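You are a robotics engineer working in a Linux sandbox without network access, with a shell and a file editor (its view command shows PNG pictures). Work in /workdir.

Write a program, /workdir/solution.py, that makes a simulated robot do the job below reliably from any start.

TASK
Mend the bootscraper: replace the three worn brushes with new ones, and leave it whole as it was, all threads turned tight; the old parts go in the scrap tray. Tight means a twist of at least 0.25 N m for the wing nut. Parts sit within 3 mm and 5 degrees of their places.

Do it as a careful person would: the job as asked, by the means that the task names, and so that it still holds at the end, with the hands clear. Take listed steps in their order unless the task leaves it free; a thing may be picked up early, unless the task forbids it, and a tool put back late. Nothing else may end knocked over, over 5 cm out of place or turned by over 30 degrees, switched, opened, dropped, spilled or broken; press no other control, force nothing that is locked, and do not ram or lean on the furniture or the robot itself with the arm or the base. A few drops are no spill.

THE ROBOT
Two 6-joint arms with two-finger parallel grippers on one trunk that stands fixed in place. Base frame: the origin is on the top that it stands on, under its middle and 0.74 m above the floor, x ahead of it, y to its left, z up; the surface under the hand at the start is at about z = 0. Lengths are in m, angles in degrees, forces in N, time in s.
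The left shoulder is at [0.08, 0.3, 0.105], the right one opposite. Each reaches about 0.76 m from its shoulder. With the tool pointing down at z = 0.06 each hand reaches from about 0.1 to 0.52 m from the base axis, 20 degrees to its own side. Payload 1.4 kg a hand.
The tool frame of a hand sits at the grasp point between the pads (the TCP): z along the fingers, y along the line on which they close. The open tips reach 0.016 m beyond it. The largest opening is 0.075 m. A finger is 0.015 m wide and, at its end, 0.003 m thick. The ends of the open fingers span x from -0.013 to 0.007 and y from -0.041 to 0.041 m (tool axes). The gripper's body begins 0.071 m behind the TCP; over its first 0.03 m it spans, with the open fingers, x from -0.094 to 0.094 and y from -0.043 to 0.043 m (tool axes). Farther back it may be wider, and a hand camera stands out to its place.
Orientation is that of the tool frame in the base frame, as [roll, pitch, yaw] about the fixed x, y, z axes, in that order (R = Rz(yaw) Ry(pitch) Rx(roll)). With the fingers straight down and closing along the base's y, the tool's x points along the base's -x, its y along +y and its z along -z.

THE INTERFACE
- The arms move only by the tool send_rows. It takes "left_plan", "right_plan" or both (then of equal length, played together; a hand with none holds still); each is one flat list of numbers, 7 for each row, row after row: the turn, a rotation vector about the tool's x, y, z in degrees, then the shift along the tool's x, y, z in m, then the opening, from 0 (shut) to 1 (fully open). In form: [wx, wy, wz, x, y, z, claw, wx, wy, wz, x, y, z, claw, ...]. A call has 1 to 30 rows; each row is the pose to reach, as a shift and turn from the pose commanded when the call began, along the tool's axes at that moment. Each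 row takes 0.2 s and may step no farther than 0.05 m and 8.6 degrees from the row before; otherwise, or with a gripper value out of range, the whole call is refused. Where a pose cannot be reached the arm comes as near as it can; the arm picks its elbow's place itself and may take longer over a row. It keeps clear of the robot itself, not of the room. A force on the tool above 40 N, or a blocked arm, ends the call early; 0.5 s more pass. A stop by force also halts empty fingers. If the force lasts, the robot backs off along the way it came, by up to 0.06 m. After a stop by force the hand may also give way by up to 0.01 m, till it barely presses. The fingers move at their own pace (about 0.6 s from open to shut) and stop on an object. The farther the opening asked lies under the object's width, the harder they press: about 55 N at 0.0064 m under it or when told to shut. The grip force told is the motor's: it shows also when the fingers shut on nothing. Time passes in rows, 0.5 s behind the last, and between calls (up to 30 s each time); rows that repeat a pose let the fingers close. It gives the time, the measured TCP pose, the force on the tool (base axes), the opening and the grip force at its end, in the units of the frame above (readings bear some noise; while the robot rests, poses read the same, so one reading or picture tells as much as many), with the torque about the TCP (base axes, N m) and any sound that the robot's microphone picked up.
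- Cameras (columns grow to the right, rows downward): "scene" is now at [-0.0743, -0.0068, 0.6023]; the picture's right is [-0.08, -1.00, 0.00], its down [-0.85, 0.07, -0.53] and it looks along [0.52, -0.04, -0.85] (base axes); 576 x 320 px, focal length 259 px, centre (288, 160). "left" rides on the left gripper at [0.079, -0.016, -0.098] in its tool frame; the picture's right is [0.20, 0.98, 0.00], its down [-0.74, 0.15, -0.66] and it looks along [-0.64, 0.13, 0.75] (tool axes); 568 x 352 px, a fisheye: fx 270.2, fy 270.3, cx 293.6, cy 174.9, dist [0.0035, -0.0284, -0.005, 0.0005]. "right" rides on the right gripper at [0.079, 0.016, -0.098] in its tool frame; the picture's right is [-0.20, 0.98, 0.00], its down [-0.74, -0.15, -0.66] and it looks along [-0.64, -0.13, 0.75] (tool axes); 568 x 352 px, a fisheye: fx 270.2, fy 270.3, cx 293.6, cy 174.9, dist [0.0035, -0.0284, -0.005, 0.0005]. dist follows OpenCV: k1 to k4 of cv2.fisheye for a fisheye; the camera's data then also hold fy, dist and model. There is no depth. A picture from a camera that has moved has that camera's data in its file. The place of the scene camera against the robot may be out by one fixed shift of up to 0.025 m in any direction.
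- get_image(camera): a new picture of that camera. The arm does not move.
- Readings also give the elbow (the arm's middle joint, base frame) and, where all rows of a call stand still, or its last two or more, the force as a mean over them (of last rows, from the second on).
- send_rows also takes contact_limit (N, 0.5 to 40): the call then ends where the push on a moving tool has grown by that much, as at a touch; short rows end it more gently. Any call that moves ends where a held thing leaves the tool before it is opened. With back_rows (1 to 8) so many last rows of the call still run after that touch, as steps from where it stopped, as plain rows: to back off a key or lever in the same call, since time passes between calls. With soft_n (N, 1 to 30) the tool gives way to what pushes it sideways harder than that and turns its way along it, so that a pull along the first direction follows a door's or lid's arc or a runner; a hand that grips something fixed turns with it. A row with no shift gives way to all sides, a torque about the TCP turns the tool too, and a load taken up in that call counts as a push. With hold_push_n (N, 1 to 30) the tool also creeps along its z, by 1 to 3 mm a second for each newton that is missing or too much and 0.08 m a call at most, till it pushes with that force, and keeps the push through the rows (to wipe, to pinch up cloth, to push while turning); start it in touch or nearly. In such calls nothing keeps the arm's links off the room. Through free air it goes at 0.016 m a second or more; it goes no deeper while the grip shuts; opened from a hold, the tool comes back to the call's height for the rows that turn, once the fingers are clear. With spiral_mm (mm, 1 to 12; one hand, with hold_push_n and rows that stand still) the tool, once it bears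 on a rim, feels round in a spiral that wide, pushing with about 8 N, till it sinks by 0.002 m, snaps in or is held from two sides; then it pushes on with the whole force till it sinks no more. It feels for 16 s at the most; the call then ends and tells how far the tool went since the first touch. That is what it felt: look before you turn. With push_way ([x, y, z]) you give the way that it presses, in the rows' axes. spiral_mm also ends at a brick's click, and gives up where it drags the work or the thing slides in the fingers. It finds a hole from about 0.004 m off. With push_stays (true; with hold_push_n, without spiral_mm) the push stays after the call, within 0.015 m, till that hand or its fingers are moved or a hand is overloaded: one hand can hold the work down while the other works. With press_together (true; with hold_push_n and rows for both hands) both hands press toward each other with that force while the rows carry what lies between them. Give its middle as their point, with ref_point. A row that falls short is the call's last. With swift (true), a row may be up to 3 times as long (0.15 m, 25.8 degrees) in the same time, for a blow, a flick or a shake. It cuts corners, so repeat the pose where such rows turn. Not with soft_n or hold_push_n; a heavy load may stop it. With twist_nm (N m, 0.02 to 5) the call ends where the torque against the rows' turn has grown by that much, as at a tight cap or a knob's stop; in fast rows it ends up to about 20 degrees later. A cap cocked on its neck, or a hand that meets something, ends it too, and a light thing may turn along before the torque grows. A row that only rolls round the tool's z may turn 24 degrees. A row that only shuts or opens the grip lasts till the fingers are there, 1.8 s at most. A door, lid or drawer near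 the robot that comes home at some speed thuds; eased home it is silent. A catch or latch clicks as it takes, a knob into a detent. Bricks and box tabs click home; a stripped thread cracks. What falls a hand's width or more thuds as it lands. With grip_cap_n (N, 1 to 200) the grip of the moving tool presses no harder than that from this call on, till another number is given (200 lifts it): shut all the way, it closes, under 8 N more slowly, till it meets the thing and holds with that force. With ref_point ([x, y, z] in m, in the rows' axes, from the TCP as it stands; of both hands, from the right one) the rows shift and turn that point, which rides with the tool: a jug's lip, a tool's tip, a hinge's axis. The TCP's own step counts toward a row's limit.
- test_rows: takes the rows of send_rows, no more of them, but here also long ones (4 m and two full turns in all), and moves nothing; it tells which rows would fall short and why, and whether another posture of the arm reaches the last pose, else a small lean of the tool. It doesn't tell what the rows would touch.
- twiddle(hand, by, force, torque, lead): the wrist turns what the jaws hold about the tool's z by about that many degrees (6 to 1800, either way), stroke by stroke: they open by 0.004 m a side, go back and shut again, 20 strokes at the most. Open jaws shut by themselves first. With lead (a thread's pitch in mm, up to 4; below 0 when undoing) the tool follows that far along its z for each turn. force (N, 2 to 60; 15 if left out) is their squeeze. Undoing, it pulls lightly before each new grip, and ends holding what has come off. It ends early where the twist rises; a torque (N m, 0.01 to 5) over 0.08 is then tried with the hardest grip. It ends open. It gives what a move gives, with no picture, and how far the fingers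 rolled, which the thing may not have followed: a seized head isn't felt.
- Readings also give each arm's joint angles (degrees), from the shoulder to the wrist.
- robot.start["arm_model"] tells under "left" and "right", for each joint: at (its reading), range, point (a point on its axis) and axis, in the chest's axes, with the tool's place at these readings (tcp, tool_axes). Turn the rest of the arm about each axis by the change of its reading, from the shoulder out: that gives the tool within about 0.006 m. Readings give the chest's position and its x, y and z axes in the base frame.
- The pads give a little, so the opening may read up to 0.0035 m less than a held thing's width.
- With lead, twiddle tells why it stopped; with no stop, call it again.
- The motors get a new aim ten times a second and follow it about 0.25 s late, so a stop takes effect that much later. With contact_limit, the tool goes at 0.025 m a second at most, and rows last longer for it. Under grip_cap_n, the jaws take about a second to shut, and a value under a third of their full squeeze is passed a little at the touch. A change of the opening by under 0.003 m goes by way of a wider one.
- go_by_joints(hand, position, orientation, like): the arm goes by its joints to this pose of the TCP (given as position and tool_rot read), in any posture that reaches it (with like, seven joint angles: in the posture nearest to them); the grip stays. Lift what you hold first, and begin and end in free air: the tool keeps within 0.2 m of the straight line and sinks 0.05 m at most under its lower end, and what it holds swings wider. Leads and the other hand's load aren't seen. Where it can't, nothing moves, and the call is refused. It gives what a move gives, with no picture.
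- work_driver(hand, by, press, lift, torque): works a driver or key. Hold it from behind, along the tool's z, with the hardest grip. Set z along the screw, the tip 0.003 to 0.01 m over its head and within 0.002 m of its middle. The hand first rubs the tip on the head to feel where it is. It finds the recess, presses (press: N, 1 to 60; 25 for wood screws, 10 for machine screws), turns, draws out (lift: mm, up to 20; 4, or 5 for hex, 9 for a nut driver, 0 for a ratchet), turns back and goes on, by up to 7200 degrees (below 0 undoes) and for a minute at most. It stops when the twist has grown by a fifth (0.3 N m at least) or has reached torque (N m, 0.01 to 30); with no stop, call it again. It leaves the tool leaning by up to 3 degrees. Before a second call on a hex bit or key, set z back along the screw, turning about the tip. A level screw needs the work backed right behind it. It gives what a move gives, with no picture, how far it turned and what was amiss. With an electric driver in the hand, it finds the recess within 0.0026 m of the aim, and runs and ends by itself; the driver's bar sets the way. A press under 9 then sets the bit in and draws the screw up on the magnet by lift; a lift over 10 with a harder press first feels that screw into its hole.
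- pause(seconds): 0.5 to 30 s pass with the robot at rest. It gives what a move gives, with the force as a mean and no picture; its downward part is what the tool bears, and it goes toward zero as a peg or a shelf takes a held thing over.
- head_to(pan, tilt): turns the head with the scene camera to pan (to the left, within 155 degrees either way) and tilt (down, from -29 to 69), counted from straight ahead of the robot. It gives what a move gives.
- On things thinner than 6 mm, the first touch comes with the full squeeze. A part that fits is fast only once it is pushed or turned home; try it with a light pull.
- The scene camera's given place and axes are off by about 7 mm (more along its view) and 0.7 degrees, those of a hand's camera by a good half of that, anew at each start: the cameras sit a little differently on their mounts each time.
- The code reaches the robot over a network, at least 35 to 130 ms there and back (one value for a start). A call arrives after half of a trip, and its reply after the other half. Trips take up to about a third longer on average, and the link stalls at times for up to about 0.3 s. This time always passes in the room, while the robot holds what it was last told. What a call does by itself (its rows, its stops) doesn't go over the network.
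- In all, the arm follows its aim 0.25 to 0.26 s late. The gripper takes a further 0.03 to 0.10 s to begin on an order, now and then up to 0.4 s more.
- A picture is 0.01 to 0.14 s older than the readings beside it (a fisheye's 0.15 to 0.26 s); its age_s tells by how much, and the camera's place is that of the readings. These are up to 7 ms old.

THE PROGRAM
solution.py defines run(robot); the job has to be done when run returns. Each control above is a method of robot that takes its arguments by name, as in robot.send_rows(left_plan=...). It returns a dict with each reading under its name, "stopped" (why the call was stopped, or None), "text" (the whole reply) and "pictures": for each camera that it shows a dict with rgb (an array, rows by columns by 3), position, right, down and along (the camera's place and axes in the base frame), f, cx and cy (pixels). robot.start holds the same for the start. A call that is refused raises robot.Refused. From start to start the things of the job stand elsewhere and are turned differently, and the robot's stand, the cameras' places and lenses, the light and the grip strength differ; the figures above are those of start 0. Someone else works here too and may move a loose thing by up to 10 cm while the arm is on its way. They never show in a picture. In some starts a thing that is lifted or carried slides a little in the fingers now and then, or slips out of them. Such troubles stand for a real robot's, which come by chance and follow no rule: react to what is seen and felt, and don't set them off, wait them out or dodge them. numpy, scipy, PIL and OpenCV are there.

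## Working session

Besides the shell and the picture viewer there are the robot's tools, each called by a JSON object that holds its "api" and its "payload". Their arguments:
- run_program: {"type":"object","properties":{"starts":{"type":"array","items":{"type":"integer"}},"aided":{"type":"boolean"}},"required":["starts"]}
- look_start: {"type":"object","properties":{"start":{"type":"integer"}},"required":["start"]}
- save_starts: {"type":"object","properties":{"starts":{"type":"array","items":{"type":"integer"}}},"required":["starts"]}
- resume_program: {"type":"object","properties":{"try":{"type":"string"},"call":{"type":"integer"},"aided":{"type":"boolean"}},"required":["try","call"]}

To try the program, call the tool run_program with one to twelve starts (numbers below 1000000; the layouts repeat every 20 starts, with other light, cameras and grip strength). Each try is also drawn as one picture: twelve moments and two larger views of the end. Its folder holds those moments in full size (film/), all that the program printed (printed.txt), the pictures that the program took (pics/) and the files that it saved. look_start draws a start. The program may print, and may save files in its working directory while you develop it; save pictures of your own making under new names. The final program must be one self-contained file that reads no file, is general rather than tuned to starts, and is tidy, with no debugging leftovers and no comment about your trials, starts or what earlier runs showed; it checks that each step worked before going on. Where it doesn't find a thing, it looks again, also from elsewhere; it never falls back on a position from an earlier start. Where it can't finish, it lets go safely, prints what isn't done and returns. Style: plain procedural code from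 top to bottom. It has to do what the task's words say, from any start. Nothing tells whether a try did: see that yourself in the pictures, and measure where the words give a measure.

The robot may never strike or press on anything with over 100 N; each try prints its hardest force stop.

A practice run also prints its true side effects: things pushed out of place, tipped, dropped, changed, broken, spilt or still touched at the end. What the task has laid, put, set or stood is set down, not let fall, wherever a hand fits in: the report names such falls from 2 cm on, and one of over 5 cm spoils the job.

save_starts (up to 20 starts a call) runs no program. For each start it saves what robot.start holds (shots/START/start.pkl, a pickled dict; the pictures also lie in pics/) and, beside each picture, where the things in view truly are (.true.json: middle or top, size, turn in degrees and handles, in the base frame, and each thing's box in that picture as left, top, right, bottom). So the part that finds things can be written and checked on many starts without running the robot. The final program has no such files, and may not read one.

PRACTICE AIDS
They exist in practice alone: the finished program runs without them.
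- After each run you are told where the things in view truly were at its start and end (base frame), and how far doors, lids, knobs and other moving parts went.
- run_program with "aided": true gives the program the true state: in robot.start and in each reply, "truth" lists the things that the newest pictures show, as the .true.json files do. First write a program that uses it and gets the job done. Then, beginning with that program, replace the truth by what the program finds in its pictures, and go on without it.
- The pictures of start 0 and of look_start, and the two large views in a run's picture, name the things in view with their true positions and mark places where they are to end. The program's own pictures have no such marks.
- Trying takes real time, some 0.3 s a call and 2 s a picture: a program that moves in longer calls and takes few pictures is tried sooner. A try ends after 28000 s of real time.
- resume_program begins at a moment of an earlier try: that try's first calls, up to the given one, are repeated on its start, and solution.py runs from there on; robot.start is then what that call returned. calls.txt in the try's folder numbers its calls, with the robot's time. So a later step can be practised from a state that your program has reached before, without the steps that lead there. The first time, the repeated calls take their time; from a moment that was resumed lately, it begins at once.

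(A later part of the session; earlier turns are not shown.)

View /workdir/runs/028_start199/film.png

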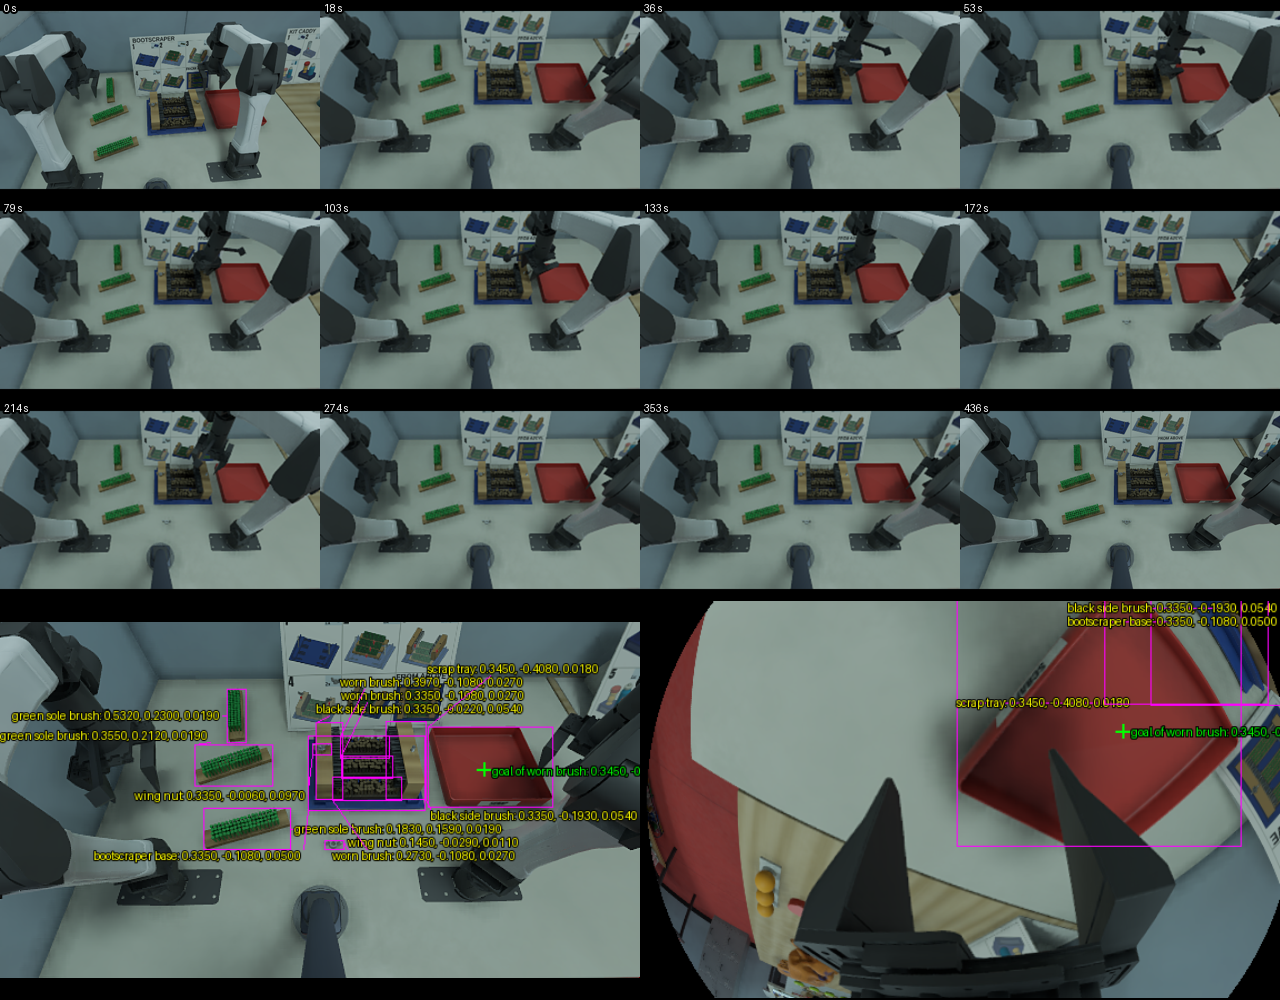

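```bash
cd /workdir/dev; cat e_move.py
```

```text
# ---------------------------------------------------------------- moving

def update(reply):
    """Take in a reply. The play of a joint that has moved is unknown again."""
    for arm in S["arms"].values():
        before = arm["q"]
        take_readings(arm, reply)
        kept = np.exp(-np.abs(arm["q"] - before) / 2)
        i = arm["index"][PLAY]
        S["x"][i] *= kept
        S["P"][i, :] *= kept[:, None]
        S["P"][:, i] *= kept
        S["P"][i, i] += (1 - kept ** 2) * PLAY_SD ** 2
    return reply


def holds(arm, width, play=0.004):
    return abs(arm["gap"] - width) < play and arm["squeeze"] > 5


def lose_track(name):
    """Note that a part is no longer held or seated, but lies somewhere near where it was."""
    thing = S["things"][name]
    if thing["host"] in SIDE:
        S["arms"][thing["host"]]["load"] = None
    put(name, place(name), 0.003, 3)
    thing["lost"] = True


def check_load(arm):
    """Raise Trouble if the load has left the fingers, or hangs in them otherwise than it was taken."""
    thing = arm["load"]
    if thing and not holds(arm, arm["held gap"], 0.0025):
        update(S["robot"].pause(seconds=1))
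        if arm["gap"] < 0.002 or arm["squeeze"] < 5:
            lose_track(thing["name"])
            raise Trouble("the %s slipped out of the fingers" % thing["name"])
        if not holds(arm, arm["held gap"], 0.0025):
            arm["held gap"] = arm["gap"]
            thing.update(askew=thing["askew"] or thing["kind"] != "worn brush",
                         seat=thing["seat"] @ shift(z=-thing["width"] / 3))
            raise Trouble("the %s has shifted in the fingers" % thing["name"])


def plan_for(arm, aims):
    """Joint aims as rows, with rotation vectors that run on past half a turn."""
    plan, turned = [], np.zeros(3)
    for aim in aims:
        row = unnudge(inv(arm["sent"]) @ forward(arm, aim)[0])
        turned = row[3:] * (1 - 2 * np.pi / norm(row[3:])) if norm(row[3:] - turned) > np.pi else row[3:]
        plan += [*np.degrees(turned), *row[:3], np.clip(arm["opening"] / OPEN, 0, 1)]
    return {arm["name"] + "_plan": [float(v) for v in plan]}


def settle(arm):
    """Make the pose where the arm is its commanded pose."""
    position, orientation, angles = arm["told"]
    try:
        update(S["robot"].go_by_joints(hand=arm["name"], position=position, orientation=orientation, like=angles))
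    except S["robot"].Refused:
        log("REFUSED")  #D
        return
    arm["aim"] = inverse(arm, pose_from(position, orientation), arm["motors"])[0]
    arm.update(sent=forward(arm, arm["aim"])[0], jolted=False)


def send(arm, aims, opening=None, **options):
    """Send joint aims as rows. Returns why the arm was stopped, or None."""
    arm.update(opening=arm["opening"] if opening is None else opening, home=False)
    rows, last, scale = [], arm["aim"], 3 if options.get("swift") else 1
    for aim in aims:
        distance, degrees = apart(forward(arm, last)[0], forward(arm, aim)[0])
        rows += list(np.linspace(last, aim, int(max(distance / 0.047, degrees / 8.3) / scale) + 2)[1:])
        last = aim
    for first in range(0, len(rows), 30):
        try:
            reply = update(S["robot"].send_rows(**plan_for(arm, rows[first:first + 30]), **options))
        except S["robot"].Refused as refusal:
            raise Trouble("a move was refused: %s" % refusal)
        arm["aim"] = rows[first:first + 30][-1]
        arm["sent"] = forward(arm, arm["aim"])[0]
        note_move(arm, reply, options)  #D
        stopped = reply["stopped"] or next((key for key in reply if "out of reach" in key), None)
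        if stopped:
            arm.update(aim=arm["motors"], sent=arm["read"], jolted=True)
        if stopped and not reply["stopped"]:
            settle(arm)
        check_load(arm)
        if stopped:
            return stopped
    return None


def strain(arm, q, press=0.0):
    """How far the motors must be aimed past q to bear the hand and its load, and to press down with this force."""
    T, J = forward(arm, q)
    weight = np.array([0, 0, arm["load"]["weight"] if arm["load"] else 0])
    lever = T[:3, :3] @ arm["load"]["seat"][:3, 3] if arm["load"] else np.zeros(3)
    return J.T @ np.r_[weight - [0, 0, press], np.cross(lever, weight)] / STIFFNESS - sag(arm, q)


def follow_joints(arm, path, opening=None, press=0.0, **options):
    """Follow joint readings, one a row, aiming ahead of friction and load."""
    q, aims = arm["q"], []
    lead = arm["aim"] - q - strain(arm, q)
    for goal in path:
        lag = FRICTION + BACKLASH + DRAG * (reach(arm, forward(arm, goal)[0]) - 0.2)
        lead = np.clip(lead + 8 * (goal - q), -lag, lag)
        aims.append(np.clip(goal + lead + strain(arm, goal, press), *(arm["range"] + [0.2, -0.2]).T))
        q = goal
    return send(arm, aims, opening, **options)


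def leaned(arm, T, margin=2.0, near=None):
    """The joint readings for T, with the tool leaned away from the shoulder, or else towards it, till T is reached."""
    out = rad(bearing(arm, T @ shift(z=-0.18)))
    for way in 1, -1:
        angle = 0.0
        while angle < 55:
            tilt = rot(way * rad(angle) * np.array([np.sin(out), -np.cos(out), 0]))
            q, left = joints_for(arm, pose(tilt @ T[:3, :3], T[:3, 3]), near)
            if left >= margin:
                return q
            angle += np.clip((margin - left) / 1.5, 0.1, 5)
    raise Trouble("the %s hand cannot reach %s" % (arm["name"], T[:3, 3].round(2)))


def joint_path(arm, poses, margin):
    path = [arm["q"]]
    for T in poses:
        path.append(leaned(arm, T, margin, path[-1]))
    return path[1:]


def follow(arm, poses, opening=None, **options):
    """Follow true tool poses, one a row."""
    return follow_joints(arm, joint_path(arm, poses, 0.8), opening, **options)


def line(A, B, step):
    """Poses in a straight line from just after A to B."""
    distance, degrees = apart(A, B)
    return [blend(A, B, t) for t in np.linspace(0, 1, int(max(distance, degrees / 240) / step) + 2)[1:]]


def go(arm, *goals, step=0.02, **options):
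    """Go straight from pose to pose."""
    stopped = follow(arm, [T for A, B in zip((tool(arm), *goals), goals) for T in line(A, B, step)], **options)
    log("    off", (1000 * (tool(arm) - goals[-1])[:3, 3]).round(1), np.degrees(rotvec(tool(arm)[:3, :3] @ goals[-1][:3, :3].T)).round(1))  #D
    return stopped


def grip(arm, opening, force=200):
    return send(arm, [arm["aim"]], opening, grip_cap_n=force)


def ease(arm, poses):
    """The degrees left to the nearest limit in any of these poses."""
    return min(min(margin, 105 - abs(q[5])) for q, margin in (joints_for(arm, T) for T in poses))


def within_reach(arm, poses):
    return all(ease(arm, [T]) > 2 for T in poses)


def allowed(arm, poses):
    """Whether the wrist has room at these poses, and the robot's own check lets the arm pass through them."""
    if wrist_room(arm, poses).min() < 0:
        return False
    make_way(arm)
    stops = [arm["aim"], *(leaned(arm, T) for T in poses)]
    path = [q for a, b in zip(stops, stops[1:]) for q in np.linspace(a, b, 7)[1:]]
    text = S["robot"].test_rows(**plan_for(arm, path))["text"]
    log("  TEST", (1000 * poses[-1][:3, 3]).round(), text[:300])  #D
    return "every row is in reach" in text


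# ---------------------------------------------------------------- keeping clear

BODY = np.r_[cloud([box((-0.094, 0.094), (-0.043, 0.043), (-0.11, -0.071), DARK)], 0.018),
             cloud([box((-0.085, 0), (-0.04, 0.04), (-0.2, -0.135), DARK)], 0.04)]
ROBOT = [box((-0.1, 0.05), (-0.05, 0.05), (0, 0.7), UNKNOWN), box((-1, -0.04), (-1, 1), (0, 0.005), UNKNOWN)] + [
    part for y in (-0.3, 0.3) for part in (box((0.02, 0.1), (y - 0.105, y + 0.105), (0, 0.02), UNKNOWN),
                                           box((0, 0.115), (y - 0.055, y + 0.055), (0, 0.16), UNKNOWN))]
LEAFLET = [box((0.135, 0.4), (-0.31, 0.31), (0, 0.5), UNKNOWN)]
TABLE_TOP = [(np.eye(4), [box((-1, 1), (-1, 1), (-1, 0), TABLE)])]
MAP_CELL, MAP_SIZE = 0.004, 500


def hand_points(opening, end=0.01):
    """Points all over the hand, up to this far beyond the TCP."""
    fingers = np.concatenate([finger_points(hull, opening, side) for hull in FINGER_HULLS for side in (-1, 1)])
    return np.r_[BODY, np.unique(fingers[fingers[:, 2] < end].round(4), axis=0)]


def bulk(arm, opening):
    """Points all over the hand and what it holds."""
    held = [apply(arm["load"]["seat"], cloud(arm["load"]["boxes"]))] if arm["load"] else []
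    return np.concatenate([hand_points(opening), *held])


def table_end(side):
    """How far the table goes on to this side, by the scene camera's place as it is known by now."""
    camera = eye(S["ends"][side])
    ray = camera[:3, :3] @ S["ends"][side]["ray"]
    return camera[1, 3] - camera[2, 3] * ray[1] / ray[2]


def wrist_room(arm, poses):
    """For each pose, the room between the table's end and the wrist's housing, which stands out from the arm."""
    x, y = (spread(poses, [(0, 0, -0.185)])[:, 0, :2] - arm["points"][0][:2]).T
    return arm["side"] * (table_end(arm["side"]) - arm["points"][0][1] - y - 0.04 * y / np.hypot(x, y)) - 0.06


def obstacles():
    """The robot's own stand, what lies beyond the table's ends, and the things at rest: poses with boxes."""
    beyond = [box((-1, 1), (end, 3 * end), (0, 1), UNKNOWN) for end in (table_end(1), table_end(-1))]
    return [(np.eye(4), ROBOT + beyond)] + [(place(name), S["things"][name]["boxes"]) for name in resting()]


def spread(poses, points):
    """These points at each of these poses."""
    poses = np.array(poses)
    return points @ poses[:, :3, :3].transpose(0, 2, 1) + poses[:, None, :3, 3]


def clearance(poses, points, reserved=()):
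    """For each pose, how near these points come to an obstacle."""
    points, room = spread(poses, points), np.full(len(poses), 0.1)
    for T, boxes in [*reserved, *obstacles()]:
        x, y, z = np.moveaxis(apply(inv(T), points), -1, 0)
        for low, high, _, _ in boxes:
            gaps = [np.abs(v - (a + b) / 2) - (b - a) / 2 for v, a, b in zip((x, y, z), low, high)]
            room = np.minimum(room, np.maximum(np.maximum(gaps[0], gaps[1]), gaps[2]).min(1))
    return room


def intrusion(poses, points):
    """For each pose, how far these points reach into the space behind the bootscraper, where its leaflet leans."""
    if "base" not in S["things"]:
        return np.zeros(len(poses))
    x, y, z = np.moveaxis(spread(inv(place("base")) @ poses, points), -1, 0)
    return np.maximum(np.minimum(x - 0.125 - 0.7 * z, 0.31 - np.abs(y)).max(1), 0)


def cells(points):
    return np.clip(points[..., :2] / MAP_CELL + MAP_SIZE / 2 + 0.5, 0, MAP_SIZE - 1).astype(np.int32)


def other_arm(arm):
    return S["arms"]["left" if arm["name"] == "right" else "right"]


def relief():
    """A map of the heights of the obstacles."""
    heights = np.zeros((MAP_SIZE, MAP_SIZE), np.float32)
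    solids = [apply(T, cloud([b], 9)) for T, boxes in obstacles() for b in boxes]
    for corners in sorted(solids, key=lambda corners: corners[:, 2].max()):
        cv2.fillConvexPoly(heights, cv2.convexHull(cells(corners)), corners[:, 2].max())
    return heights


def skyline():
    """A map of the heights at which a hand and its load pass safely over the table."""
    return cv2.dilate(relief(), cv2.getStructuringElement(cv2.MORPH_ELLIPSE, (7, 7))) + 0.022


def lack_of_height(sky, poses, points):
    """For each pose, by how much it would have to rise for these points to be above the skyline."""
    points = spread(poses, points)
    x, y = np.moveaxis(cells(points), -1, 0)
    return (sky[y, x] - points[..., 2]).max(1)


def yaw_of(arm, T):
    """The tool's yaw, counted the way round that the wrist takes."""
    return bearing(arm, T) + wrap(heading(T @ turn(y=180)) - bearing(arm, T))


def route(arm, A, B, via, share, sky, points):
    """The cost and poses of a way from above A to above B, as low as is safe, with this share of the turn by via."""
    yaws, knots = [yaw_of(arm, A), yaw_of(arm, B)], np.array([[*A[:2, 3], 0], [*via, share], [*B[:2, 3], 1]])
    first, last = (turn(z=-yaw)[:3, :3] @ T[:3, :3] for yaw, T in zip(yaws, (A, B)))
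    tilt, steps = rotvec(first.T @ last), [knots[:1]]
    for a, b in zip(knots, knots[1:]):
        degrees = (b - a)[2] * np.hypot(yaws[1] - yaws[0], np.degrees(norm(tilt)))
        steps.append(np.linspace(a, b, 2 * int(max(norm((b - a)[:2]) / 0.034, degrees / 7.5) + 0.99) + 1)[1:])
    x, y, t = np.concatenate(steps).T
    yaw, poses = np.interp(t, [0, 1], yaws), np.tile(np.eye(4), (len(t), 1, 1))
    poses[:, :3, :3] = (Rotation.from_rotvec(np.outer(rad(yaw), [0, 0, 1])).as_matrix() @ first
                        @ Rotation.from_rotvec(np.outer(t, tilt)).as_matrix())
    poses[:, 0, 3], poses[:, 1, 3] = x, y
    need = np.pad(lack_of_height(sky, poses, points), 1)
    need, poses, yaw = np.max([need[:-2], need[1:-1], need[2:]], 0)[::2], poses[::2], yaw[::2]
    z = np.clip(need, 0 if arm["load"] else np.clip(min(A[2, 3], B[2, 3]), 0.1, 0.15), 0.22)
    z[0], z[-1] = max(z[0], A[2, 3]), max(z[-1], B[2, 3])
    poses[:, 2, 3] = z = (z - 0.025 * np.abs(np.subtract.outer(range(len(z)), range(len(z))))).max(1)
    out = poses[:, :2, 3] - arm["points"][0][:2]
    far, wrist = norm(out, axis=1), np.abs(yaw - np.degrees(np.arctan2(out[:, 1], out[:, 0])))
    stretch = far + 1.25 * np.maximum(z, 0.06) - 0.34 * (out * poses[:, :2, 2]).sum(1) / far - 0.52
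    crowding = 0.2 - norm(poses[:, :2, 3] - other_arm(arm)["read"][:2, 3], axis=1)
    faults = (need - z, 0.17 - far, (wrist - 102) / 500, stretch / 4, crowding, intrusion(poses, points),
              -wrist_room(arm, poses))
    heights = np.r_[z, np.arange(z[0], A[2, 3], -0.03), np.arange(z[-1], B[2, 3], -0.03)]
    return (0.04 + heights ** 2 * (16 if arm["load"] else 1)).sum() + 30 * np.maximum(faults, 0).sum(), list(poses)


def way_to(arm, T, opening=None):
    """Joint readings along the cheapest of many routes through free air to T, or None."""
    A, sky, points = tool(arm), skyline(), bulk(arm, max(opening or 0, arm["gap"]))
    routes, best = [(0, [A])], (np.inf, None)
    if norm((T - A)[:2, 3]) > 0.025 or apart(A, T)[1] > 15:
        vias = [(A + T)[:2, 3] / 2 + (x, y) for x in ticks(0.19, 0.06) for y in ticks(0.19, 0.06)]
        vias += [A[:2, 3], T[:2, 3]]
        routes = sorted((route(arm, A, T, via, share, sky, points) for via in vias for share in (0, 0.5, 1)),
                        key=lambda choice: choice[0])
    for cost, poses in routes[:25]:
        if cost < best[0]:
            rise = line(A, poses[0], 0.03) if poses[0][2, 3] > A[2, 3] + 0.003 else []
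            try:
                path = joint_path(arm, rise + poses[1:] + line(poses[-1], T, 0.03), 2)
            except Trouble:
                continue
            true = np.array([tool(arm, q=q) for q in path])
            cruise = slice(len(rise), len(rise) + len(poses) - 2)
            lack = np.maximum(lack_of_height(sky, true, points), 0)[cruise]
            if cost + 30 * lack.sum() < best[0] and (lack.sum() < 0.02 or clearance(true, points)[cruise].min() > 0):
                best = cost + 30 * lack.sum(), path
                info = "top %.0f lack %.0f rows %d" % (1000 * true[:, 2, 3].max(), 1000 * max(lack, default=0), len(path))  #D
    if best[1]: log(" travel cost %.2f" % best[0], info)  #D
    return best[1]


def travel(arm, T, opening=None):
    if arm["jolted"]:
        settle(arm)
    path = way_to(arm, T, opening)
    if not path:
        raise Trouble("the %s arm finds no way to %s" % (arm["name"], T[:3, 3].round(2)))
    path = [arm["q"], *path]
    stopped = follow_joints(arm, path[1:], opening)
    if stopped or apart(tool(arm), T)[0] > 0.015:
        arm["snags"] += [T, tool(arm)]
        got = norm(path - arm["q"], axis=1).argmin()
        follow_joints(arm, path[max(got - 4, 0):max(got, 1) if stopped else -1][::-1])
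        raise Trouble("the %s arm was held up on its way" % arm["name"])


def snagged(arm, T):
    """Whether the arm has been held up at about this place, or on its way there."""
    return any(apart(T, snag)[0] < 0.05 for snag in arm["snags"])


def go_home(arm):
    if not arm["home"]:
        T = shift(0.2, arm["side"] * np.clip(abs(table_end(arm["side"])) - 0.15, 0.3, 0.44), 0.15)
        travel(arm, T @ down(yaw=bearing(arm, T)))
        arm["home"] = True


def make_way(arm):
    go_home(other_arm(arm))
```

```bash
cd /workdir/dev; cat replay.py; grep -n "TROUBLE" ../runs/028_start199/log.txt | head -2; grep -n "STEP" ../runs/028_start199/log.txt; awk '/PARK/{f=1} f{print; n++} n>40{exit}' ../runs/028_start199/log.txt | cut -c1-220; cat z_debug.py | sed -n 1,77p
```

```text
import sys,pickle,cv2,numpy as np,time,zlib
import sol
from sol import *
def load(run): return pickle.load(open(f'/workdir/runs/{run}/log.pkl','rb'))
def modernise():
    for n,t in S['things'].items():
        for k,K in dict(nut=NUT,worn=WORN_BRUSH,new=NEW_BRUSH,side=SIDE_BRUSH,base=BASE,tray=TRAY).items():
            if k in n: t.update(K)
    for a in S['arms'].values(): a.setdefault('snags',[])
    if 'left' in S.get('ends',()): S['ends']={s:dict(arm=None,given=shift(z=.6),ray=np.array([0,S['ends'][n],-.6])) for n,s in SIDE.items()}
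def check(run,k):
    D=load(run); S.update(pickle.loads(zlib.decompress([c for c in D['checks'] if c[0]==k][0][2]))); modernise(); return D
def restore(D,i,state=True):
    e=D['pics'][i]; pic=classify(dict(e['pic'],rgb=cv2.imdecode(e['png'],1)))
    pic['hidden']=np.unpackbits(e['hidden'])[:pic['hidden'].size].reshape(pic['hidden'].shape)>0
    if state: S.update(pickle.loads(zlib.decompress(e['S'])))
    for n,t in S['things'].items():
        for k,K in dict(nut=NUT,worn=WORN_BRUSH,new=NEW_BRUSH,side=SIDE_BRUSH,base=BASE,tray=TRAY).items():
            if k in n: t.update(K)
        t.setdefault("crooked",False); t.setdefault("askew",False); t.setdefault("tight",False); t.setdefault("alarms",0)
    modernise()
    pic['arm']=S['arms'][e['arm']] if e['arm'] else None
    return pic
import json,glob
class R: pass
def shot(s):
    R.start=pickle.load(open(f'/workdir/shots/{s}/start.pkl','rb')); sol._begin(R); T={}
    for f in glob.glob(f'/workdir/shots/{s}/pics/*.true.json'):
        for t in json.load(open(f))['things']:
            if 'centre' in t: T[(t['name'],tuple(t['centre']))]=t
    return list(T.values())
np.set_printoptions(precision=3,linewidth=200,suppress=True)
200:TROUBLE no hand can take hold of the right side brush
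201:TROUBLE no hand can take hold of the right side brush
3:STEP 1 call 0 survey () cpu 0
59:STEP 2 call 19 take_off_nut ('right',) cpu 7
197:STEP 3 call 98 bring ('right side brush',) cpu 13
  PARK right wing nut [140. -20.] room 0.02
 travel cost 2.28 top 141 lack 0 rows 10
t158 c92 r [140.3 -23.3  64.7] yaw 90.3 z [0.2 9.7] lag [-0.3 -0.5  0.7 -0.5 -0.2 -0.6] F [-0.2 -2.  -0.5] Mz -0.01 gap 15.7 55.1   
PHOTO 12 right
  see new brush 3
   fit 0.00 surprise 0.0 [ 0.  0. -0.] [ 0.  0. -0.]
   fit 0.00 surprise 0.0 [ 0.  0. -0.] [ 0.  0. -0.]
  spots [('0.33', array([178., 151.,   0.]), 86)]
   fit 1.00 surprise 0.0 [ 0. -0. -0.] [ 0. -0.  0.]
  see new brush 3
   fit 0.00 surprise 0.0 [ 0.  0. -0.] [0. 0. 0.]
   fit 0.00 surprise 0.0 [ 0.  0. -0.] [0. 0. 0.]
      TRUE right wing nut [147. -22.  56.] -93.0 1 est-true [-6.9  1.6 -1.3] 3.1 base [0.335, -0.108] -90.0 est-true [-1.8 -0.3]
t162 c95 r [137.5 -29.2  19. ] yaw 90.0 z [-0.6  7.9] lag [-0.2 -0.8 -1.7  2.1  0.5 -0.4] F [0.8 1.4 9.1] Mz 0.0 gap 15.7 55.0   
    off [-2.5 -6.3 -1.3] [-2.1  0.6  0.1]
      TRUE right wing nut [145. -28.  11.] -93.0 3 est-true [-7.6  1.4 -1.4] 3.1 base [0.335, -0.108] -90.0 est-true [-1.8 -0.3]
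  short -1.3
t163 c96 r [137.6 -29.1  19.6] yaw 90.0 z [-0.5  7.9] lag [-0.2 -0.5 -0.6  0.4  0.4 -0.4] F [-0.4  1.4  3.5] Mz -0.06 gap 15.7 54.9   
    off [0.  0.1 0.1] [ 0.1 -0.   0. ]
t164 c97 r [137.5 -29.2  19.5] yaw 90.0 z [-0.5  7.9] lag [-0.2 -0.5 -0.6  0.4  0.4 -0.3] F [0.  0.5 1.2] Mz -0.03 gap 28.7 0.1 {'grip_cap_n': 200}  
      TRUE right wing nut [145. -29.  11.] -93.0 0 est-true [-7.7  2.   0. ] 3.1 base [0.335, -0.108] -90.0 est-true [-1.8 -0.3]
t165 c98 r [138.6 -29.4  51. ] yaw 89.9 z [-0.6  7.9] lag [ 0.1  0.6  0.4 -0.3  0.4  0.3] F [-0.4 -1.3 -2.1] Mz -0.01 gap 28.7 0.0   
    off [ 1.1 -0.2  1.5] [ 0.   0.  -0.1]
      TRUE right wing nut [145. -29.  11.] -93.0 0 est-true [-7.7  2.   0. ] 3.1 base [0.335, -0.108] -90.0 est-true [-1.8 -0.3]
STEP 3 call 98 bring ('right side brush',) cpu 13
 travel cost 1.08 top 150 lack 0 rows 21
t172 c99 r [ 199.6 -440.3  150.6] yaw -44.7 z [-0.5  0.2] lag [ 0.2  0.1 -0.1 -0.1 -0.2 -0.6] F [-1.4  2.4 -2.7] Mz 0.04 gap 28.7 0.0   
TROUBLE no hand can take hold of the right side brush
TROUBLE no hand can take hold of the right side brush
  TEST [ 301. -176.  169.] every row is in reach
 travel cost 0.63 top 169 lack 0 rows 10
t175 c101 r [ 299.4 -174.8  167.5] yaw -28.9 z [ 4.  -2.6] lag [ 0.1 -0.6  1.  -0.5 -0.2  0.1] F [ 0.1 -1.   0.2] Mz 0.03 gap 75.1 0.0   
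PHOTO 13 right
  see base
   fit 0.45 surprise 1.3 [-0.6  2.7  0.4] [ 0.2 -0.   0.4]
   fit 0.45 surprise 0.6 [-0.7  2.6  0.8] [ 0.2 -0.   0.4]
  TEST [ 299. -207.  169.] every row is in reach
 travel cost 0.51 top 169 lack 0 rows 8
t179 c105 r [ 299.3 -207.6  168.2] yaw 21.3 z [4.3 1.5] lag [ 0.4 -0.3  0.6 -0.4  0.6  0.4] F [-3.2 -0.3 -0.5] Mz -0.02 gap 75.1 0.1   
PHOTO 14 right
  see base

import pickle, sys, time, base64, zlib, copy, traceback
DBG = dict(lines=[], pics=[], moves=[], fits=[], checks=[], calls=0, step=0, depth=0)
np.set_printoptions(suppress=True, linewidth=200)
def log(*a):
    DBG["lines"].append(" ".join(str(x) for x in a))
    if a[0] == "TROUBLE":
        DBG["troubles"] = DBG.get("troubles", 0) + 1
        if DBG["troubles"] > globals().get("MAX_TROUBLES", 99): raise KeyboardInterrupt
def note_fit(pic, T, points, good):
    DBG["fits"].append((pic.get("n"), pixels(pic, apply(T, points)).astype(np.float32), good))
def state():
    return pickle.dumps({k: v for k, v in S.items() if k != "robot"})
def note_photo(pic):
    pic["n"] = len(DBG["pics"])
    raw = {k: v for k, v in pic.items() if k not in ("img", "maps", "hidden", "rgb", "arm")}
    DBG["pics"].append(dict(pic=raw, png=cv2.imencode(".png", pic["rgb"])[1], hidden=np.packbits(pic["hidden"]), arm=pic["arm"] and pic["arm"]["name"], S=zlib.compress(state()), truth=DBG.get("truth")))
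    log("PHOTO", pic["n"], pic["arm"]["name"] if pic["arm"] else "scene")
def note_move(arm, reply, options):
    DBG["moves"].append(dict(name=arm["name"], sent=arm["sent"], read=arm["read"], q=arm["q"], qs=arm["aim"], F=arm["force"], M=arm["moment"], opt=options, stop=reply["stopped"], truth=reply.get("truth"), tool=tool(arm), t=reply["time_s"], load=arm["load"] and arm["load"]["name"]))
    T = tool(arm)
    std = ("stopped", "stops so far", "text", "time_s", "chest", "head pan", "truth", "pictures", "left_", "right_", "left joints allow", "right joints allow")
    odd = {k: v for k, v in reply.items() if not k.startswith(std)}
    log("t%.0f" % reply["time_s"], "c%d" % DBG["calls"], arm["name"][0], (T[:3, 3] * 1000).round(1), "yaw %.1f" % heading(T @ turn(y=180)), "z", np.degrees(T[:2, 2]).round(1), "lag", (arm["q"] - arm["aim"]).round(1),
        "F", arm["force"], "Mz", arm["moment"][2], "gap %.1f" % (1000 * arm["gap"]), reply[arm["name"] + "_gripper_force"], options or "", (reply["stopped"] or "")[:200], odd or "")
def note_truth(name):
    if not DBG.get("truth"): return
    key = {"new": "green", "wor": "worn"}.get(name[:3], "wing" if "nut" in name else "black")
    T = place(name); c = apply(T, {"green": (0, 0, .019), "worn": (0, 0, .019), "wing": (0, 0, .011), "black": (0, -.016, .032)}[key])
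    ts = [t for t in DBG["truth"] if t["name"].startswith(key)]; b = [t for t in DBG["truth"] if t["name"].startswith("boots")]
    if not ts: return log("      TRUE none")
    t = min(ts, key=lambda t: norm(c - t["centre"]))
    log("      TRUE", name, (1000 * np.array(t["centre"])).round(), t["yaw"], t["tilt"], "est-true", (1000 * (c - t["centre"])).round(1), "%.1f" % wrap(heading(T) - t["yaw"], 180),
        *(["base", b[0]["centre"][:2], b[0]["yaw"], "est-true", (1000 * (place("base")[:2, 3] - b[0]["centre"][:2])).round(1)] if b else []))
class Counted:
    def __init__(self, robot): self._r = robot; self.start = robot.start; self.Refused = robot.Refused
    def __getattr__(self, key):
        def call(**kw):
            reply = getattr(self._r, key)(**kw); DBG["calls"] += 1
            DBG["truth"] = reply.get("truth") or DBG.get("truth"); DBG["reply"] = {k: v for k, v in reply.items() if k != "pictures"}
            if reply["time_s"] > globals().get("MAX_TIME", 9999) if "time_s" in reply else 0: raise KeyboardInterrupt
            return reply
        return call
def dump():
    open("log.txt", "w").write("\n".join(DBG["lines"]) + "\n")
    DBG["S"] = state()
    pickle.dump(DBG, open("log.pkl", "wb"))
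def stepped(f):
    def g(*a, **k):
        if DBG["depth"]: return f(*a, **k)
        DBG["step"] += 1
        if RESUME and DBG["step"] < RESUME[0]: return
        if DBG["step"] > globals().get("LAST_STEP", 99): raise KeyboardInterrupt
        DBG["checks"].append((DBG["step"], DBG["calls"], zlib.compress(state()), f.__name__))
        log("STEP", DBG["step"], "call", DBG["calls"], f.__name__, a[:2], "cpu %.0f" % time.process_time()); DBG["depth"] = 1
        try: return f(*a, **k)
        finally: DBG["depth"] = 0
    return g
RESUME = globals().get("RESUME")
for _n in STEPS if "STEPS" in globals() else ("survey", "take_off_nut", "bring", "put_on_nut"): globals()[_n] = stepped(globals()[_n])
_begin = begin
def begin(robot):
    global RESUME
    if "STATES" in globals(): RESUME = pick_state(robot)
    if RESUME:
        S.update(pickle.loads(zlib.decompress(base64.b64decode(RESUME[2]))), robot=robot); DBG["calls"] = RESUME[1]; freshen()
    else: _begin(robot)
_run = run
def run(robot):
    DBG["truth"] = robot.start.get("truth")
    try:
        _run(Counted(robot))
    except KeyboardInterrupt: pass
    except Exception:
        log(traceback.format_exc()); raise
    finally:
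        dump()
```

```bash
cd /workdir/dev; cat c_parts.py | sed -n 1,110p; sed -n 465,500p g_handle.py
```

```text
# ---------------------------------------------------------------- the parts
# Each part has x along its length, and its origin under its middle or its hole.
# boxes, solids: its shape             sharp: whether its outline always shows
# marks: what to search for            least: the score at which it counts as spotted
# period: the turn after which it looks the same
# entry: how far it sinks into its seat
# way_in: shifts (mm), roll and pitch on its way there, which let the seat's sides guide it
# tries: shifts (mm, ahead of the hand and to its left) for feeling it onto a stud
# slides: how far it may have slid down in the fingers; the rest tells how it is held.

STUD_Y, STUD_TOP, STUD_WIDTH, PITCH, THREAD, SIDE_TOP, RAIL = 0.1015, 0.099, 0.0095, 0.00125, 0.008, 0.086, 0.014
SOLE_GRIP = dict(period=180, entry=0.014, width=0.04, opening=0.05, weight=1.0, middle=0.0, height=0.0085,
                 leans=(10, 20, 0, 30), offsets=(0, 0.02, -0.02, 0.035, -0.035, 0.06, -0.06), hover=0.05, tries=[])
BASE = dict(kind="base", sharp=True, period=180, least=0.2,
            marks=[box((-0.105, 0.105), (-0.135, 0.135), (0.007, 0.007), BLUE)],
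            boxes=[box((-0.1047, 0.1047), (-0.1347, 0.1347), (0.0017, 0.0077), BLUE, 0.003)]
            + [part for T in (turn(), turn(z=180)) for part in moved(T, [
                box((-0.095, 0.095), (0.115, 0.119), (0.008, 0.036), BLUE, 0.001),
                box((-0.095, 0.095), (0.093, 0.115), (0.008, 0.022), BLUE),
                box((-0.086, 0.086), (0.05, 0.093), (0.008, 0.017), BLUE),
                box((-0.004, 0.004), (STUD_Y - 0.004, STUD_Y + 0.004), (0.008, STUD_TOP), UNKNOWN)])])
TRAY = dict(kind="tray", sharp=True, period=90, least=0.2,
            marks=[box((-0.11, 0.11), (-0.11, 0.11), (0.004, 0.03), RED)],
            boxes=[box((-0.108, 0.108), (-0.108, 0.108), (0, 0.004), RED)]
            + [part for yaw in (0, 90, 180, 270) for part in moved(turn(z=yaw), [
                box((-0.11, 0.11), (0.106, 0.11), (0, 0.035), RED, 0.001)])])
NEW_BRUSH = dict(SOLE_GRIP, kind="new brush", sharp=True,
                 marks=[box((-0.072, 0.072), (-0.017, 0.017), (0.022, 0.036), GREEN)],
                 way_in=[(-5, -4.5, 18, 8, 3.5), (-5, -4.5, 6, 8, 3.5), (3, -4.5, 6, 8, 3.5), (3, -4.5, 4, 8, 0),
                         (1, 3, 4, 8, 0), (1, 3, 1, 0, 0)], slides=(0, -0.003, 0.003, 0.006, 0.009),
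                 boxes=[box((-0.092, 0.092), (-0.02, 0.02), (0, 0.014), WOOD, 0.0015),
                        box((-0.073, 0.073), (-0.018, 0.018), (0.014, 0.038), GREEN)])
WORN_BRUSH = dict(SOLE_GRIP, kind="worn brush", sharp=False, way_in=[], slides=(),
                  marks=[box((-0.085, 0.085), (-0.02, 0.02), (0.01, 0.03), WORN)],
                  boxes=[box((-0.092, 0.092), (-0.02, 0.02), (0, 0.014), WORN, 0.0015),
                         box((-0.076, 0.076), (-0.02, 0.02), (0.014, 0.038), UNKNOWN)])
SIDE_BRUSH = dict(kind="side brush", sharp=True, period=360, entry=STUD_TOP - 0.022, width=0.056, opening=0.075,
                  weight=2.5, middle=-0.016, height=0.035, leans=(15, 20, 25, 30), offsets=(0, -0.02), hover=0.05,
                  way_in=[], slides=(0, 0.015, 0.03), tries=honeycomb(2, 2.4)[:23],
                  marks=[box((-0.088, 0.088), (-0.024, 0.012), (0.064, 0.064), WOOD),
                         box((-0.08, 0.08), (-0.044, -0.024), (0.06, 0.06), DARK)],
                  boxes=[box((-0.088, 0.088), (-0.024, 0.012), (0, 0.064), WOOD, 0.0016),
                         box((-0.08, 0.08), (-0.044, -0.024), (0.024, 0.062), DARK)])
NUT = dict(kind="nut", sharp=False, period=180, entry=STUD_TOP - SIDE_TOP - THREAD, width=0.0165, opening=0.075,
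           weight=0.2, middle=0.0, height=0.009, leans=(10, 15, 20), offsets=(0,), hover=0.03, marks=[], way_in=[],
           slides=(), tries=[(x - 2, y) for x, y in honeycomb(2.6, 1.6)[:21]],
           boxes=[box((-0.02, 0.02), (-0.012, 0.012), (0, 0.022), UNKNOWN)])

WING = np.array([(7.5, 1.5), (11, 1.5), (20, 15), (19.5, 20), (16.5, 22), (13, 20.5), (7.5, 11)]) / 1000
HUB = np.array([(0.0083 * np.cos(a), 0.0083 * np.sin(a), z) for a in rad(range(0, 360, 30)) for z in (0, HUB_TOP)])
WINGS = [np.array([(side * x, y, z) for x, z in WING for y in (-0.0018, 0.0018)]) for side in (-1, 1)]
NUT["solids"] = [(corners, STEEL) for corners in (*WINGS, HUB)]
for brush in NEW_BRUSH, WORN_BRUSH, SIDE_BRUSH:
    brush["solids"] = [(cloud([b], 9), BROWN if brush is WORN_BRUSH else b[2]) for b in brush["boxes"]]

SOLE_SEATS = [shift(x, 0, 0.008) @ turn(z=90) for x in (-0.062, 0, 0.062)]
SIDE_SEATS = {"left": shift(0, STUD_Y, 0.022), "right": shift(0, -STUD_Y, 0.022) @ turn(z=180)}
NUT_SEATS = {"left": shift(0, STUD_Y, SIDE_TOP) @ turn(z=90), "right": shift(0, -STUD_Y, SIDE_TOP) @ turn(z=90)}
TRAY_SEATS = [shift(0, y, 0.004) for y in (-0.062, 0, 0.062)]
SEATS = {"new brush": SOLE_SEATS, "worn brush": SOLE_SEATS, "side brush": SIDE_SEATS.values(), "nut": []}

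# Shifts away from the rail (mm) and turns about the stud, for feeling a side brush down behind its rail.
PAST_RAIL = [(1.5, 0), (2, 1.2), (2, -1.2), (3.5, 0), (2, 2.4), (2, -2.4), (4, 1.2), (4, -1.2), (0, 0),
             (2, 3.6), (2, -3.6)]



def recover(trouble):
    """Free an empty hand that is down among the things."""
    print("Trying again:", trouble)
    log("TROUBLE", trouble)  #D
    doubt("base", 0.002, 0.7)
    for arm in S["arms"].values():
        if not arm["load"] and not arm["home"]:
            grip(arm, max(arm["gap"] + 0.01, 0.052))
            go(arm, shift(z=np.clip(0.1 - tool(arm)[2, 3], 0.025, 0.06)) @ tool(arm))
        if not arm["home"]:
            settle(arm)
```

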